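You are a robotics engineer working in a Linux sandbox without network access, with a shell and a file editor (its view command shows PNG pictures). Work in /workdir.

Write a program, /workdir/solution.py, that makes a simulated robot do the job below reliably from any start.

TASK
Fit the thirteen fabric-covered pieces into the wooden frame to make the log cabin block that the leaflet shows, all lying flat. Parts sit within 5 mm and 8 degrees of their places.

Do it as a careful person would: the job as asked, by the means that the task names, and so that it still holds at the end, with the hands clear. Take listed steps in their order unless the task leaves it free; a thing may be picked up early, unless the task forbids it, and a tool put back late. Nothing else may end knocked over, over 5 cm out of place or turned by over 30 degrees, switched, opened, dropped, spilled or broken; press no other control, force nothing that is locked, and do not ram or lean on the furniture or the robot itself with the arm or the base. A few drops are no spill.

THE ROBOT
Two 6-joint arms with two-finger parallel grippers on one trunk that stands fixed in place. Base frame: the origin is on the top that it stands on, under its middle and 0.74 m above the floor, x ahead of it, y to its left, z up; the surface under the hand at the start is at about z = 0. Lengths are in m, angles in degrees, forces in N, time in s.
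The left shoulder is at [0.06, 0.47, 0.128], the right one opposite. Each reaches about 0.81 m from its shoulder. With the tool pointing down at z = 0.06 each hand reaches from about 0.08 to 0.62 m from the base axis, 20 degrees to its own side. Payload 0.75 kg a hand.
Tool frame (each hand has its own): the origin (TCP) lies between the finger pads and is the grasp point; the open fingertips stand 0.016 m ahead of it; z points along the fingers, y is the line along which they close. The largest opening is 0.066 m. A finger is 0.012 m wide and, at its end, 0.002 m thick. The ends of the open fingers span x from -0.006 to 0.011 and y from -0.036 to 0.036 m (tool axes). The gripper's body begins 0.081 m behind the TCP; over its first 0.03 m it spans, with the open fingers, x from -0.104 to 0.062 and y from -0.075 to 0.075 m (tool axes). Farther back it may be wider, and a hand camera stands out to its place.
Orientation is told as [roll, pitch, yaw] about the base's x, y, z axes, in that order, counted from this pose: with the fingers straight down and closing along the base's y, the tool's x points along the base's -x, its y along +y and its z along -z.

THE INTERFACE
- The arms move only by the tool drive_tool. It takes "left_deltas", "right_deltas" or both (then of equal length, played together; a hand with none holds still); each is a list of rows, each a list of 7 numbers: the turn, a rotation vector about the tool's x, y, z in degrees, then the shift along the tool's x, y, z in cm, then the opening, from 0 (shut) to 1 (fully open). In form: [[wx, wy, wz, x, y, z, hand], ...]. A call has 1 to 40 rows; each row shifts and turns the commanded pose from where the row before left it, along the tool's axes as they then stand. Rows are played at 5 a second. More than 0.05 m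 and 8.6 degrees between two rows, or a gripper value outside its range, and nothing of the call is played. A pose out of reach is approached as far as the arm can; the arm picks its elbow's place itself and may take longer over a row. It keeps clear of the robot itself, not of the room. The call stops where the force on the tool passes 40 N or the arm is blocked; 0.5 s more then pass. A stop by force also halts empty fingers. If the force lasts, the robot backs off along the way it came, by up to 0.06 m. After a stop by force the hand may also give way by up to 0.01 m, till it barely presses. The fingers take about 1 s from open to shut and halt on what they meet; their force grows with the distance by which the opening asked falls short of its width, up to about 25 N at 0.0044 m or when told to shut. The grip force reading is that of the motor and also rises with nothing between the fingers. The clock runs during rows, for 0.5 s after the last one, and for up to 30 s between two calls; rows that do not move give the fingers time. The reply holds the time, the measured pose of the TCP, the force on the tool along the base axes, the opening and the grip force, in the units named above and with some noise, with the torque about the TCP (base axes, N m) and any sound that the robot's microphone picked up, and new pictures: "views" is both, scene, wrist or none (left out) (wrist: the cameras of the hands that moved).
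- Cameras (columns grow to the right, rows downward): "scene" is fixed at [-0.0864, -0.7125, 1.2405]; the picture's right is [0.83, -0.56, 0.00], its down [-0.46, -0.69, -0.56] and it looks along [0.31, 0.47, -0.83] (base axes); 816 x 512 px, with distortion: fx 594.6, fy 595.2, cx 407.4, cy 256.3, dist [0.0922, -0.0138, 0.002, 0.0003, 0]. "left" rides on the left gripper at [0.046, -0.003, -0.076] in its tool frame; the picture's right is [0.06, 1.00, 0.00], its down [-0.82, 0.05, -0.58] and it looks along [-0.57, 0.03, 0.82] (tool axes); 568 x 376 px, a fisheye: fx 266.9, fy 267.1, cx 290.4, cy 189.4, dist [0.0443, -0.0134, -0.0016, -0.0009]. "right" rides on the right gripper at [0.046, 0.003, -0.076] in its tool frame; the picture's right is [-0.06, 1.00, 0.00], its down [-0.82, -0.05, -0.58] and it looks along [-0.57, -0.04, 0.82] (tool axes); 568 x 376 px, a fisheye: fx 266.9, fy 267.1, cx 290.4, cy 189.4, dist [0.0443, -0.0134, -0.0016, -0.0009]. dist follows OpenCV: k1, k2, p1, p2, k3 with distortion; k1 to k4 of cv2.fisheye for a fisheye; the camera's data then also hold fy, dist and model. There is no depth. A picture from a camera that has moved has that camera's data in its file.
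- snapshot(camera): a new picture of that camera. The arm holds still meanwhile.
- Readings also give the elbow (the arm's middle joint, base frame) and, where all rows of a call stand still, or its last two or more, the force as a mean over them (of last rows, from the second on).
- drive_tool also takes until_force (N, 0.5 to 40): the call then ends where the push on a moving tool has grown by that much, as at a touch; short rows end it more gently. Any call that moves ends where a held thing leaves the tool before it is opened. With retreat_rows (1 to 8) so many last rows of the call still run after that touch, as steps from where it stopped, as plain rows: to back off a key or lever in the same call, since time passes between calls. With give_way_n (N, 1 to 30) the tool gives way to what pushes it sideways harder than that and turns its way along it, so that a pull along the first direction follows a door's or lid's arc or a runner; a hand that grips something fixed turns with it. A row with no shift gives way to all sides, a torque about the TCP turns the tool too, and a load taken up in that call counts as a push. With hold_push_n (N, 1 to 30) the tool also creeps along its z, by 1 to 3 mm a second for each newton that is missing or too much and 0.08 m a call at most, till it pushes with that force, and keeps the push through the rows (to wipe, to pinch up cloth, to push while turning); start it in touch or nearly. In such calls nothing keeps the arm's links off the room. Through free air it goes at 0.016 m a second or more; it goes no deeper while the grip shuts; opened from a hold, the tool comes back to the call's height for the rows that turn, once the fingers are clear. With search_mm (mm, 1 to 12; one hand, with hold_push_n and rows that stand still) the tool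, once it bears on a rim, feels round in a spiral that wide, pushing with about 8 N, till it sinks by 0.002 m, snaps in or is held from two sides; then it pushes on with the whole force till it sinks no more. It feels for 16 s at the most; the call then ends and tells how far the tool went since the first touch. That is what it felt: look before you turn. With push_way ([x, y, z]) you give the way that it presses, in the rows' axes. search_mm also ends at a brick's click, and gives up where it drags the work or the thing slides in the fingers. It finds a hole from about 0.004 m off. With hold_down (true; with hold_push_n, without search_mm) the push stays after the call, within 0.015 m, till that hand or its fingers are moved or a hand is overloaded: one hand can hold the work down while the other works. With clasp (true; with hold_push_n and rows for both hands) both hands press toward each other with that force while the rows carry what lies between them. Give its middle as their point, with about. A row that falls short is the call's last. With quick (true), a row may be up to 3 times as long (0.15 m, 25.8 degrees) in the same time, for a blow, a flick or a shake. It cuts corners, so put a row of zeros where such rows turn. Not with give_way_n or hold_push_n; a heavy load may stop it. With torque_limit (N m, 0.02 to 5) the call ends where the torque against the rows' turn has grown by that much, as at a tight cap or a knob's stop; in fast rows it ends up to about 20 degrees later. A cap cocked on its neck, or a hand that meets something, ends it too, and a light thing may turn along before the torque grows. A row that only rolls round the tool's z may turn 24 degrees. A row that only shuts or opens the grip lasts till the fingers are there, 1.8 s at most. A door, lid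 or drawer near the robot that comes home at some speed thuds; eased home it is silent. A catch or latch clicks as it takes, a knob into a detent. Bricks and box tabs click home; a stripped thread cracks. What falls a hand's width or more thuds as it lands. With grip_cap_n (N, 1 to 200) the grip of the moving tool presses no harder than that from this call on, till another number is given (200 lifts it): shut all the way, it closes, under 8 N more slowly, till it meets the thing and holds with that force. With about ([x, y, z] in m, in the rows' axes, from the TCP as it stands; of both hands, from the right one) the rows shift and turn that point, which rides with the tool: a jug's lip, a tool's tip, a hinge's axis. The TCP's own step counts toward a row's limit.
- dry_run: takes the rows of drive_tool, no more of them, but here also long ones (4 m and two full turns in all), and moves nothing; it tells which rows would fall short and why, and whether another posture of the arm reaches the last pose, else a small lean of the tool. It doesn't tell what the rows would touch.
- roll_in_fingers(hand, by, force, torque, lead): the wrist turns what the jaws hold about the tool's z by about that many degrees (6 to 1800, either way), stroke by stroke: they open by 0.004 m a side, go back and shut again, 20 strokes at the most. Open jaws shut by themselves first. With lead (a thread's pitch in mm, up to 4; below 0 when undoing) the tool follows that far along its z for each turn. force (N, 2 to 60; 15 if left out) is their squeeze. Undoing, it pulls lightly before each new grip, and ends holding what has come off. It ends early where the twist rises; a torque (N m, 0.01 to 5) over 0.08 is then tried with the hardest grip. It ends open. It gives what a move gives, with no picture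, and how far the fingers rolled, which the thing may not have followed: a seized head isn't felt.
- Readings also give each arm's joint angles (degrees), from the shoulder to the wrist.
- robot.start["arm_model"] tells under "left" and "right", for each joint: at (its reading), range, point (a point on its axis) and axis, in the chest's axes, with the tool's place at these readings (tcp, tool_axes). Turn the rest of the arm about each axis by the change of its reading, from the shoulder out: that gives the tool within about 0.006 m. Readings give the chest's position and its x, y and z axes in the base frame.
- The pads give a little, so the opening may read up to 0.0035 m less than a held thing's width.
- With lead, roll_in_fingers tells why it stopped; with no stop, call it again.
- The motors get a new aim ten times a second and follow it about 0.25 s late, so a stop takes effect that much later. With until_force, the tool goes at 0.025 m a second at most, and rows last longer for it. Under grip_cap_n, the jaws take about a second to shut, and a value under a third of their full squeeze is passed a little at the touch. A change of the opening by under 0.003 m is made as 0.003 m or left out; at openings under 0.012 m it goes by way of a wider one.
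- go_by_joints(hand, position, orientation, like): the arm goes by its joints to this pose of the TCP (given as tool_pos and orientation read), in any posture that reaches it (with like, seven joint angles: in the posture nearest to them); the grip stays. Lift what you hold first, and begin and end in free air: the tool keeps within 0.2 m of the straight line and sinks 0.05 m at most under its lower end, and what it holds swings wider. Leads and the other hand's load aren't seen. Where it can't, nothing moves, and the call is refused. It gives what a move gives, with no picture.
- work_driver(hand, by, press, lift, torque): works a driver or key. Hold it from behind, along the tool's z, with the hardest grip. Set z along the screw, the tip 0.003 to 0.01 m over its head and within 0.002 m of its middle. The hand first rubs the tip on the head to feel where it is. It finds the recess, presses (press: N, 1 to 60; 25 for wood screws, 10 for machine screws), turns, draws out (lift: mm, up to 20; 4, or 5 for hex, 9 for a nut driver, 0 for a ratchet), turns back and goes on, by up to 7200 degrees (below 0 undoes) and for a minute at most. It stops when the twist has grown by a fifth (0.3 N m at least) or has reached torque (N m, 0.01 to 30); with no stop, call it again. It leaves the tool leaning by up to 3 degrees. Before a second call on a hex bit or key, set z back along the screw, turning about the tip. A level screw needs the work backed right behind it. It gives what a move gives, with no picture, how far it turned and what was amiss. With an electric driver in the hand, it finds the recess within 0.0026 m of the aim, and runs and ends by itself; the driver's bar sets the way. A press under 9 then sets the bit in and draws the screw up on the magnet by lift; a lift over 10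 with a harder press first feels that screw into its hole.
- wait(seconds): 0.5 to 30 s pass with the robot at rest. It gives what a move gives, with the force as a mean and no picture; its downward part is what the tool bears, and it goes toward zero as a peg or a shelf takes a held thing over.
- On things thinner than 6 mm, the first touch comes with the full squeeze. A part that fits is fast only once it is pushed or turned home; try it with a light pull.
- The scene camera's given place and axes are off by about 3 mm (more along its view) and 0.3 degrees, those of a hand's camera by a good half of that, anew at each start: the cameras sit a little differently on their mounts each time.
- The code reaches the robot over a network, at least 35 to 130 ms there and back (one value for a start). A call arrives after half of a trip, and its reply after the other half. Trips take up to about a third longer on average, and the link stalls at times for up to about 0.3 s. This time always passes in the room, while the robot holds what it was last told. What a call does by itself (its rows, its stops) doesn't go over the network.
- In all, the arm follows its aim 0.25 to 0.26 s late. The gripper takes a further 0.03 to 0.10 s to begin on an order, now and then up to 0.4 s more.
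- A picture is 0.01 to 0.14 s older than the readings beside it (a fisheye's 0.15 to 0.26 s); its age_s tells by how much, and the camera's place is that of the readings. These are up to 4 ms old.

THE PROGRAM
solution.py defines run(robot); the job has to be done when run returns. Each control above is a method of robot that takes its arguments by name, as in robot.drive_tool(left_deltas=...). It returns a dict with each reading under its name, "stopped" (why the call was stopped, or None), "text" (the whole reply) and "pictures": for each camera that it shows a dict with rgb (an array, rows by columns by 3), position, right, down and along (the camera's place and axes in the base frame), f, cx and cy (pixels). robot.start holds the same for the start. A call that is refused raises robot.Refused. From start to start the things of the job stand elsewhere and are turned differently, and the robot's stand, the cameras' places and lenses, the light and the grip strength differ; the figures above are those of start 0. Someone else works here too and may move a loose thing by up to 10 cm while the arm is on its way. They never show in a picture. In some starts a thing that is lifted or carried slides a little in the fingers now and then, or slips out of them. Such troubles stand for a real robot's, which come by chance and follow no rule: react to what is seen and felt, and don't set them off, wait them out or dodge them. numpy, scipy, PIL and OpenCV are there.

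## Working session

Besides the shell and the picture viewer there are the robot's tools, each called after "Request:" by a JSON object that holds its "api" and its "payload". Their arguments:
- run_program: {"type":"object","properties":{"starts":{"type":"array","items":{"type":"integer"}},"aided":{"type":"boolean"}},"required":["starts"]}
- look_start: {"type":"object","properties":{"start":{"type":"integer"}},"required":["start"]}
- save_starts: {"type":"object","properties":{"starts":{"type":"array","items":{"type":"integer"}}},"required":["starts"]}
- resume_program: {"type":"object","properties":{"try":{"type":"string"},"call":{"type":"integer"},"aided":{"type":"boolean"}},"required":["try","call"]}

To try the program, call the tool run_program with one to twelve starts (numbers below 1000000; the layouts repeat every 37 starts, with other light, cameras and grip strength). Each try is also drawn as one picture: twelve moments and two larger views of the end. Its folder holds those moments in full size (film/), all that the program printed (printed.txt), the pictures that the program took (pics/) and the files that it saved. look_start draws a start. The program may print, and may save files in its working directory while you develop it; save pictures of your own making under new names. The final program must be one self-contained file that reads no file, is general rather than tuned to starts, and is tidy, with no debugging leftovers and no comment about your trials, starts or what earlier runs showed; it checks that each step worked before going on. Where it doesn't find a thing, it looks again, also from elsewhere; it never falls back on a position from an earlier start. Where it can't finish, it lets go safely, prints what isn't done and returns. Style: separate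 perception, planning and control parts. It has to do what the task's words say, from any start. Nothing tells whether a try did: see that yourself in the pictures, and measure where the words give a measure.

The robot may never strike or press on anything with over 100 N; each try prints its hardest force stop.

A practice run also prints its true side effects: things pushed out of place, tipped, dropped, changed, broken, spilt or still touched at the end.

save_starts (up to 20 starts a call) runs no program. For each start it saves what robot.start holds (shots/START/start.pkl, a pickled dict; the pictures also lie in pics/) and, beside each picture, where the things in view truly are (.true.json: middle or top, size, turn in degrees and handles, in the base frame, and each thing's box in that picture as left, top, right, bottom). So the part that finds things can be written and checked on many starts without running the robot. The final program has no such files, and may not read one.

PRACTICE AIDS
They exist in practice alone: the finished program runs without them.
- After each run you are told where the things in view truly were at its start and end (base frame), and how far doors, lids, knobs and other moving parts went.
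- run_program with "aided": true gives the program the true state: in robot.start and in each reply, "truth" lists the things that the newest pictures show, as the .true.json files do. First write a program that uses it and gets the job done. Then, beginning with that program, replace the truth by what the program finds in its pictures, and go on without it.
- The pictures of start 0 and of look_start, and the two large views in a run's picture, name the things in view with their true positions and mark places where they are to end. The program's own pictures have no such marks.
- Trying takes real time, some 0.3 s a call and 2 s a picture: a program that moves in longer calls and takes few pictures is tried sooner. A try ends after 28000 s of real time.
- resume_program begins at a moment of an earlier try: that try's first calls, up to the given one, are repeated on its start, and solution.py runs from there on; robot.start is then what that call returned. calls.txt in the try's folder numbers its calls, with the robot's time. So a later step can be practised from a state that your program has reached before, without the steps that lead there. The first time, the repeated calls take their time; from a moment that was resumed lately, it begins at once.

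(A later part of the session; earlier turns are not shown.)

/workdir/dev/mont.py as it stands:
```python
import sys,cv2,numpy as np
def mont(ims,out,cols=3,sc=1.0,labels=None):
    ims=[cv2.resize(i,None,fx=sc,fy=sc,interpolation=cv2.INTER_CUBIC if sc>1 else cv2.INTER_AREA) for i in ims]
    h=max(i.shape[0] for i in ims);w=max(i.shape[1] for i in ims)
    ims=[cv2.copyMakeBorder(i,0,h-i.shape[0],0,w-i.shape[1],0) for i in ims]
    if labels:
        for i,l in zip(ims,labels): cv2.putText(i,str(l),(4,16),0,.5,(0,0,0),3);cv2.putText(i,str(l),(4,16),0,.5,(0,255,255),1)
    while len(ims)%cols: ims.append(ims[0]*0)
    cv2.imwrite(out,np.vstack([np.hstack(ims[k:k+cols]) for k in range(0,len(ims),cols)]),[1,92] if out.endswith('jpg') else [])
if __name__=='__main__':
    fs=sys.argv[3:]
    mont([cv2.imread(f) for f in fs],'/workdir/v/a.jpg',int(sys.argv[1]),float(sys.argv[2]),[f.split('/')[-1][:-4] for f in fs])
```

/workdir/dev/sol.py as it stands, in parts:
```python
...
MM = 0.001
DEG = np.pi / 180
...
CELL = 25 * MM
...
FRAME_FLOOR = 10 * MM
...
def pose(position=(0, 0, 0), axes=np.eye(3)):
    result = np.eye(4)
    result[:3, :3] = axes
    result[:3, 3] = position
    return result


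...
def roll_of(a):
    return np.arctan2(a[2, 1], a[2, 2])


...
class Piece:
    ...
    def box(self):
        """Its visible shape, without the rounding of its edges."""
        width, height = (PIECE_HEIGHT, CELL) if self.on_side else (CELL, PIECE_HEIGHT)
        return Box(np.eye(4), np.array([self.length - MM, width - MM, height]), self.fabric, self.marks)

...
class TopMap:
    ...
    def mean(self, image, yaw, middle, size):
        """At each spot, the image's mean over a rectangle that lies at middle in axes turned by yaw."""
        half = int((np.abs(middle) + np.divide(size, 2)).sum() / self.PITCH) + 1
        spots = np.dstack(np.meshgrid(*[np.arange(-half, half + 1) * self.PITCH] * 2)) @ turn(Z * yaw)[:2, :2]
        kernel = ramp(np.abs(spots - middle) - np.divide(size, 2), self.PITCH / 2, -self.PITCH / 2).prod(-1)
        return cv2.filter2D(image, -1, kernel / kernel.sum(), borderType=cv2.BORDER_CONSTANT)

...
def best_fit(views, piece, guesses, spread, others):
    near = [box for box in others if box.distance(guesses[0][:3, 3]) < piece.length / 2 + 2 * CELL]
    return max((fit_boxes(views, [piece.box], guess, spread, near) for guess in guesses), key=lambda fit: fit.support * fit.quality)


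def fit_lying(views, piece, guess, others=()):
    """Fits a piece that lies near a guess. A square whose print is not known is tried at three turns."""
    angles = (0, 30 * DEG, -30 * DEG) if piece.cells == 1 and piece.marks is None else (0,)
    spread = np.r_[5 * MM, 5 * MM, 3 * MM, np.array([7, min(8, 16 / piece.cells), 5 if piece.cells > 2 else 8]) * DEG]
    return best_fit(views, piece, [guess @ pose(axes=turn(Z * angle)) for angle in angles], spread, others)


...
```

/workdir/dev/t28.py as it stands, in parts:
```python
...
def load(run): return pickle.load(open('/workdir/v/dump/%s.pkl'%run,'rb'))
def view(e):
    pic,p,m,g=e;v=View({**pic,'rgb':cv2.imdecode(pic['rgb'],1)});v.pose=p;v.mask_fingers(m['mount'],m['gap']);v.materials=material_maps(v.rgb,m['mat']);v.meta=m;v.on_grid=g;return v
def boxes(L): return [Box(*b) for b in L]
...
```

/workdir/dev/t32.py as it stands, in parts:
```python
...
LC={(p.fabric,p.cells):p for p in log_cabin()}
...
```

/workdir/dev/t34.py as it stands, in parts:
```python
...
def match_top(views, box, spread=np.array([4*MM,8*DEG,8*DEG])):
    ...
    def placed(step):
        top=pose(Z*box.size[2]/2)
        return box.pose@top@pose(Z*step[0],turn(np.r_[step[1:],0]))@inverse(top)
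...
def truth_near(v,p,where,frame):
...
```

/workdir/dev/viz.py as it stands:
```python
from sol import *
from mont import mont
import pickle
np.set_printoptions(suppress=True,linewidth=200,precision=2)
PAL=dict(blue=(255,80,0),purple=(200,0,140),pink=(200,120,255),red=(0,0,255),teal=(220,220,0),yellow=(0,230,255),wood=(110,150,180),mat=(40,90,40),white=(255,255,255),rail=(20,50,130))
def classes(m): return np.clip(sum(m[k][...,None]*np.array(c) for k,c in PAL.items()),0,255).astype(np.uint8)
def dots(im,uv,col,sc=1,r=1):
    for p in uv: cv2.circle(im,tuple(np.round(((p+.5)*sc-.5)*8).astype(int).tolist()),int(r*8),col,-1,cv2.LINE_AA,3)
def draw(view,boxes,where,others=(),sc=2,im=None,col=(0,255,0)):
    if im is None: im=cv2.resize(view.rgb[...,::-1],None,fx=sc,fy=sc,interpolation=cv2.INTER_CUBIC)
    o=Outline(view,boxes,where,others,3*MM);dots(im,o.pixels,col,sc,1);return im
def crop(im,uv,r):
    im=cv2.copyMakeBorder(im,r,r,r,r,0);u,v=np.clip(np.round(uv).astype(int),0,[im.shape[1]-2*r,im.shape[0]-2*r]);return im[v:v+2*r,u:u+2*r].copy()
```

```bash
cd /workdir/dev; cat t31.py; ls ../v/dump; cat /tmp/d1 /tmp/d2; ps aux | grep dump.py | head -3
```

```text
"""grid innovations in a replay without the fits (fits replaced by none): uses only Arm.develop on logged pictures"""
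import sys,rec
from viz import *
import sol
def go(run,show=None):
    it=rec.calls(run);st=rec.unpack(next(it)[2])
    class R: start=st
    sc=Scene();arms={s:Arm(R,s,sc) for s in('left','right')};out=[]
    for s,a in arms.items(): a.develop(st['pictures'][s])
    for i,(n,k,r) in enumerate(it,1):
        if n=='drive_tool' and isinstance(r,dict): arms[list(k)[0].split('_')[0]].read(r)
        if n=='snapshot':
            a=arms[k['camera']];v=View(rec.unpack(r)['pictures'][a.side]);v.pose=pred=a.tool@a.calibration.mount
            L=locate_on_grid(v);npts=len(grid_line_points(v.rgb)[0])
            if L is None: out.append((i,npts,None));continue
            d=difference(L[0],pred);ok=a.calibration.update(a.joints,*L);c=difference(a.tool@a.calibration.mount,pred)
            out.append((i,npts,d,np.sqrt(np.diag(L[1])),ok,c,a.gap))
    return out
if __name__=='__main__':
    for run in sys.argv[1:]:
        o=go(run);pickle.dump(o,open('../v/grid_%s.pkl'%run,'wb'));U=np.r_[[MM]*3,[DEG]*3]
        print(run,len(o),'none',[e[0] for e in o if e[2] is None],'rejected',[e[0] for e in o if e[2] is not None and not e[4]])
        for e in o[12:]:
            if e[2] is not None and (abs(e[2][2])>2.5*MM or abs(e[2][:2]).max()>4*MM): print(' ',e[0],e[1],e[2]/U,'sd',e[3]/U,e[4])
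012_start37.pkl
012_start39.pkl
012_start42.pkl
012_start43.pkl
012_start50.pkl
012_start56.pkl
012_start62.pkl
012_start67.pkl
012_start72.pkl
014_start37.pkl
014_start42.pkl
014_start43.pkl
014_start50.pkl
014_start59.pkl
014_start62.pkl
014_start67.pkl
014_start72.pkl
014_start59 753 
014_start37 781 
014_start43 684 
014_start62 788 
014_start67 695 
agent     5777  0.0  0.0   4320  2656 ?        S    17:32   0:00 grep dump.py
```

```bash
cd /workdir/dev; ls ../v/grid_*; python3 - <<'E'
import pickle,glob,numpy as np
np.set_printoptions(suppress=True,precision=2,linewidth=200)
U=np.r_[[1e-3]*3,[np.pi/180]*3]
A=[]
for f in glob.glob('/workdir/v/grid_*.pkl'):
    o=pickle.load(open(f,'rb'))
    for e in o[14:]:
        if e[2] is not None: A.append((f[-11:-4],e[0],e[1],e[2]/U,e[3]/U,e[4]))
    print(f,len(o),sum(e[2] is None for e in o))
for lo,hi in((0,300),(300,450),(450,600),(600,900),(900,1400),(1400,2500),(2500,1e9)):
    B=[a for a in A if lo<=a[2]<hi]
    if B: print(lo,hi,len(B),'rms',np.sqrt(np.mean([a[3]**2 for a in B],0)),'sd',np.median([a[4] for a in B],0),'rej',sum(not a[5] for a in B))
for a in A:
    if abs(a[3][2])>2.5 or abs(a[3][3:]).max()>1.2: print(a)
E
```

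```text
../v/grid_014_start56.pkl
/workdir/v/grid_014_start56.pkl 176 0
0 300 1 rms [1.04 4.38 3.93 1.88 0.33 0.31] sd [1.04 1.96 0.53 0.39 0.33 0.31] rej 0
300 450 4 rms [1.24 1.56 1.94 0.8  0.66 0.12] sd [0.8  1.25 1.   0.53 0.32 0.11] rej 0
450 600 4 rms [1.26 1.16 1.79 0.45 0.54 0.22] sd [0.39 0.55 0.5  0.2  0.19 0.08] rej 0
600 900 34 rms [0.56 0.66 1.21 0.35 0.22 0.1 ] sd [0.28 0.33 0.22 0.08 0.08 0.04] rej 1
900 1400 60 rms [0.66 0.51 0.77 0.18 0.27 0.07] sd [0.24 0.26 0.16 0.07 0.05 0.03] rej 0
1400 2500 44 rms [0.88 0.37 0.55 0.11 0.25 0.07] sd [0.2  0.17 0.11 0.05 0.04 0.02] rej 0
2500 1000000000.0 15 rms [0.45 0.44 0.26 0.14 0.1  0.06] sd [0.12 0.15 0.09 0.04 0.03 0.02] rej 0
('start56', 69, 971, array([ 0.38, -0.63, -2.62,  0.09, -0.59, -0.02]), array([0.18, 0.34, 0.42, 0.12, 0.14, 0.09]), True)
('start56', 218, 414, array([-2.04,  1.52, -3.18, -1.26, -1.04,  0.19]), array([0.6 , 0.81, 0.75, 0.45, 0.29, 0.07]), True)
('start56', 376, 563, array([ 1.3 , -1.23,  3.19,  0.79,  0.67, -0.28]), array([0.49, 1.33, 1.07, 0.56, 0.22, 0.09]), True)
('start56', 496, 267, array([-1.04,  4.38, -3.93, -1.88, -0.33,  0.31]), array([1.04, 1.96, 0.53, 0.39, 0.33, 0.31]), True)
('start56', 527, 632, array([-0.18, -0.1 ,  4.95,  0.99,  0.23, -0.3 ]), array([0.56, 0.42, 0.38, 0.07, 0.1 , 0.03]), True)
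('start56', 590, 1290, array([-2.61,  1.29, -2.8 , -0.49, -1.33, -0.09]), array([0.41, 0.35, 0.32, 0.12, 0.17, 0.07]), True)
('start56', 743, 698, array([-1.55, -2.78, -4.39,  1.49, -0.99, -0.32]), array([0.29, 0.61, 0.46, 0.16, 0.16, 0.09]), False)
```

```bash
cd /workdir/dev; cat > t35.py <<'E'
from t34 import *
R=[]
for run in sys.argv[2:]:
    for e in load(run):
        if e['tag']!='piece' or len(e['views'])<2: continue
        b=e['boxes'][0];p=replace(LC[b[2],round(b[1][0]/CELL)],marks=b[3]);O=boxes(e['others']);frame=O[0].pose@pose(-Z*FRAME_FLOOR/2)
        V=[view(v) for v in e['views']]
        f0=fit_lying(V,p,e['guess'],O)
        tr=truth_near(V[-1],p,f0.pose,frame)
        if not tr: continue
        w,s,l=match_top(V,p.box.placed(f0.pose));w2=w@pose(-Z*.5*MM)
        res=dict(outline=f0.pose,stereo=w2);qs=dict(outline=f0.quality)
        for k in (1,2.5):
            f=best_fit(V,p,[w2],np.r_[2*MM,2*MM,k*np.array([.12*MM,.6*DEG,.3*DEG/p.cells]),4*DEG],O);res['k%s'%k]=f.pose;qs['k%s'%k]=f.quality
        R.append(dict(run=run,n=e['n'],p=(p.fabric,p.cells),tr=tr,l=l,s=s,res=res,q=qs,marks=b[3] is not None))
pickle.dump(R,open(sys.argv[1],'wb'))
E
(python3 t35.py /tmp/r1.pkl 014_start37 014_start42 014_start43 014_start50 &  python3 t35.py /tmp/r2.pkl 014_start59 014_start62 014_start67 014_start72; wait)
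cat > t36.py <<'E'
from viz import *
R=sum((pickle.load(open('/tmp/r%d.pkl'%i,'rb')) for i in (1,2)),[])
print(len(R),'low likeness',[(r['run'][9:],r['n'],round(r['l'],2),round(r['q']['outline'],2)) for r in R if r['l']<.87])
for cells in ((1,),(2,3),(4,5,6,7)):
  for marks in (False,True):
    S=[r for r in R if r['p'][1] in cells and r['marks']==marks and r['tr'][1]==0 and r['l']>.8]
    for k in S[0]['res']:
        E=np.array([[r['res'][k][2,3]/MM-r['tr'][0],roll_of(r['res'][k])/DEG,np.arcsin(r['res'][k][2,0])/DEG] for r in S])
        print(cells,marks,len(S),'%-8s'%k,'mean',E.mean(0),'rms',np.sqrt((E**2).mean(0)),'max',abs(E).max(0),'q',np.percentile([r['q'].get(k,0) for r in S],[0,10,50]))
E
python3 t36.py
```

```text
308 low likeness [('37', 102, np.float32(0.01), np.float64(0.0)), ('42', 325, np.float32(0.83), np.float64(0.87)), ('42', 330, np.float32(0.81), np.float64(0.81)), ('43', 530, np.float32(0.45), np.float64(0.0)), ('50', 498, np.float32(0.26), np.float64(0.0)), ('62', 754, np.float32(0.85), np.float64(0.73)), ('67', 269, np.float32(0.83), np.float64(0.88)), ('67', 627, np.float32(0.87), np.float64(0.98)), ('67', 641, np.float32(0.78), np.float64(0.98)), ('72', 43, np.float32(-0.02), np.float64(0.47))]
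(1,) False 33 outline  mean [-0.   -0.48  2.36] rms [0.89 2.84 4.79] max [ 2.91  8.38 13.96] q [0.71 0.82 0.9 ]
(1,) False 33 stereo   mean [ 0.02 -0.39 -0.11] rms [0.69 3.47 2.62] max [ 3.13 15.8  10.45] q [0. 0. 0.]
(1,) False 33 k1       mean [-0.01 -0.37 -0.02] rms [0.68 3.2  2.81] max [ 3.07 14.55 11.95] q [0.25 0.76 0.86]
(1,) False 33 k2.5     mean [-0.02 -0.39  0.16] rms [0.65 2.96 2.75] max [ 3.12 13.84 11.85] q [0.24 0.75 0.89]
(1,) True 16 outline  mean [-0.14  0.31  1.38] rms [1.64 2.57 3.42] max [6.09 7.62 5.84] q [0.41 0.69 0.92]
(1,) True 16 stereo   mean [-0.1   0.3  -0.09] rms [0.56 1.89 0.85] max [1.05 3.45 1.53] q [0. 0. 0.]
(1,) True 16 k1       mean [-0.08  0.35 -0.02] rms [0.55 1.75 0.86] max [1.06 3.3  1.53] q [0.38 0.67 0.91]
(1,) True 16 k2.5     mean [-0.01  0.42  0.22] rms [0.54 1.48 0.99] max [1.07 2.7  1.89] q [0.5  0.65 0.91]
(2, 3) False 58 outline  mean [ 0.11  0.5  -1.04] rms [1.41 5.06 2.69] max [ 5.22 22.76  8.37] q [0.62 0.81 0.92]
(2, 3) False 58 stereo   mean [-0.09  0.67 -0.33] rms [0.62 2.45 1.42] max [2.47 8.98 8.44] q [0. 0. 0.]
(2, 3) False 58 k1       mean [-0.11  0.5  -0.33] rms [0.6  2.2  1.42] max [2.33 8.14 8.43] q [0.  0.8 0.9]
(2, 3) False 58 k2.5     mean [-0.2  -0.23 -0.36] rms [0.6  1.75 1.38] max [2.32 5.11 8.26] q [0.   0.81 0.92]
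(2, 3) True 33 outline  mean [ 0.38  0.59 -0.76] rms [0.74 2.93 1.45] max [1.98 6.83 3.36] q [0.51 0.69 0.94]
(2, 3) True 33 stereo   mean [ 0.12 -0.26 -0.18] rms [0.62 1.94 0.51] max [1.45 6.08 1.38] q [0. 0. 0.]
(2, 3) True 33 k1       mean [ 0.11 -0.18 -0.21] rms [0.59 1.89 0.52] max [1.37 5.26 1.39] q [0.54 0.68 0.92]
(2, 3) True 33 k2.5     mean [ 0.09  0.08 -0.33] rms [0.51 2.17 0.58] max [1.08 4.04 1.47] q [0.55 0.68 0.93]
(4, 5, 6, 7) False 83 outline  mean [-0.05 -0.06 -0.14] rms [0.81 2.13 0.88] max [3.74 8.8  5.85] q [0.56 0.91 0.95]
(4, 5, 6, 7) False 83 stereo   mean [ 0.14  1.14 -0.05] rms [0.73 2.92 0.58] max [2.15 8.67 3.35] q [0. 0. 0.]
(4, 5, 6, 7) False 83 k1       mean [ 0.1   0.81 -0.04] rms [0.63 2.3  0.57] max [1.8  8.71 3.36] q [0.53 0.86 0.93]
(4, 5, 6, 7) False 83 k2.5     mean [-0.03  0.36 -0.06] rms [0.49 1.71 0.53] max [1.17 7.14 3.37] q [0.55 0.89 0.94]
(4, 5, 6, 7) True 57 outline  mean [ 0.16  0.15 -0.33] rms [0.78 1.67 0.54] max [4.53 4.94 2.19] q [0.79 0.88 0.97]
(4, 5, 6, 7) True 57 stereo   mean [-0.01  1.33 -0.25] rms [0.93 2.7  0.61] max [4.5  6.63 1.53] q [0. 0. 0.]
(4, 5, 6, 7) True 57 k1       mean [ 0.04  0.88 -0.26] rms [0.83 1.99 0.59] max [4.33 6.16 1.48] q [0.78 0.87 0.96]
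(4, 5, 6, 7) True 57 k2.5     mean [ 0.08  0.53 -0.3 ] rms [0.73 1.81 0.54] max [3.76 6.18 1.43] q [0.79 0.88 0.97]
```

```bash
cd /workdir/dev; cat >> t36.py <<'E'
for r in R:
    a=r['res']['k2.5'];E=np.array([a[2,3]/MM-r['tr'][0],roll_of(a)/DEG,np.arcsin(a[2,0])/DEG])
    if r['l']>.6 and (abs(E[0])>1.6 or abs(tilt(a)-r['tr'][1])>5 or r['q']['k2.5']<.6): print(r['run'],r['n'],r['p'],r['marks'],r['tr'],E,'l%.2f'%r['l'],r['s']/[MM,DEG,DEG],'q %.2f %.2f'%(r['q']['outline'],r['q']['k2.5']),np.round(a[:2,3]/MM))
E
sed -i '1a from t34 import tilt' t36.py; python3 t36.py | tail -n +26
```

```text
014_start37 710 ('purple', 4) False (20.0, 0) [0.85 6.7  3.37] l0.96 [0.12 1.   0.17] q 0.91 0.89 [330.  19.]
014_start37 727 ('white', 2) False (20.0, 0) [ 0.05  5.11 -0.51] l0.98 [0.23 2.1  0.98] q 0.85 1.00 [314. -44.]
014_start42 521 ('white', 1) False (10.0, 0) [-0.48  5.88  4.35] l0.99 [0.28 2.51 2.23] q 0.96 0.84 [172.  18.]
014_start42 625 ('red', 1) True (20.0, 0) [0.12 2.57 0.01] l0.98 [0.2  1.17 1.23] q 0.65 0.50 [321.  46.]
014_start42 695 ('white', 1) False (20.0, 0) [  3.12 -13.84  11.85] l0.92 [0.44 3.46 2.75] q 0.97 0.74 [320.  21.]
014_start42 700 ('red', 1) False (20.0, 0) [-0.52  0.    2.59] l0.96 [0.21 1.62 1.34] q 0.96 0.24 [321.  42.]
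014_start42 715 ('red', 1) False (20.0, 0) [-0.39 -0.89 -1.2 ] l0.98 [0.15 1.26 1.15] q 0.95 0.41 [323.  39.]
014_start43 81 ('blue', 7) True (20.0, 0) [ 0.04 -6.18 -0.21] l0.94 [0.17 1.27 0.19] q 0.93 0.96 [371.  69.]
014_start43 410 ('teal', 2) False (16.0, 0) [-0.55 -5.07 -3.56] l0.94 [0.18 1.62 0.89] q 0.76 0.89 [ 219. -105.]
014_start50 711 ('yellow', 3) False (20.0, 0) [-0.75  0.67 -0.18] l0.98 [0.13 1.28 0.27] q 0.98 0.46 [344.  28.]
014_start59 430 ('teal', 3) True (20.0, 0) [ 0.65  3.63 -0.64] l0.98 [0.09 0.83 0.25] q 0.51 0.55 [354.  -5.]
014_start59 732 ('yellow', 3) False (20.0, 0) [ 0.06 -1.11 -0.26] l0.98 [0.1  0.83 0.21] q 0.85 0.00 [332. -57.]
014_start62 754 ('yellow', 3) False (20.0, 0) [-2.32 -1.93 -8.26] l0.85 [0.22 2.19 0.61] q 0.73 0.62 [288.  76.]
014_start67 269 ('purple', 5) True (20.0, 0) [ 3.76 -1.17 -1.43] l0.83 [0.13 0.93 0.21] q 0.88 0.85 [413. -30.]
014_start67 641 ('purple', 5) False (20.0, 0) [ 2.76  3.11 -1.17] l0.78 [0.15 0.9  0.2 ] q 0.98 0.99 [414. -27.]
014_start67 654 ('purple', 5) False (20.0, 0) [1.08 7.14 0.57] l0.93 [0.16 1.06 0.18] q 0.87 0.95 [414. -28.]
014_start72 52 ('blue', 7) False (16.0, 0) [-0.69  0.27 -0.43] l0.90 [0.09 0.7  0.08] q 0.56 0.55 [310. 376.]
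```

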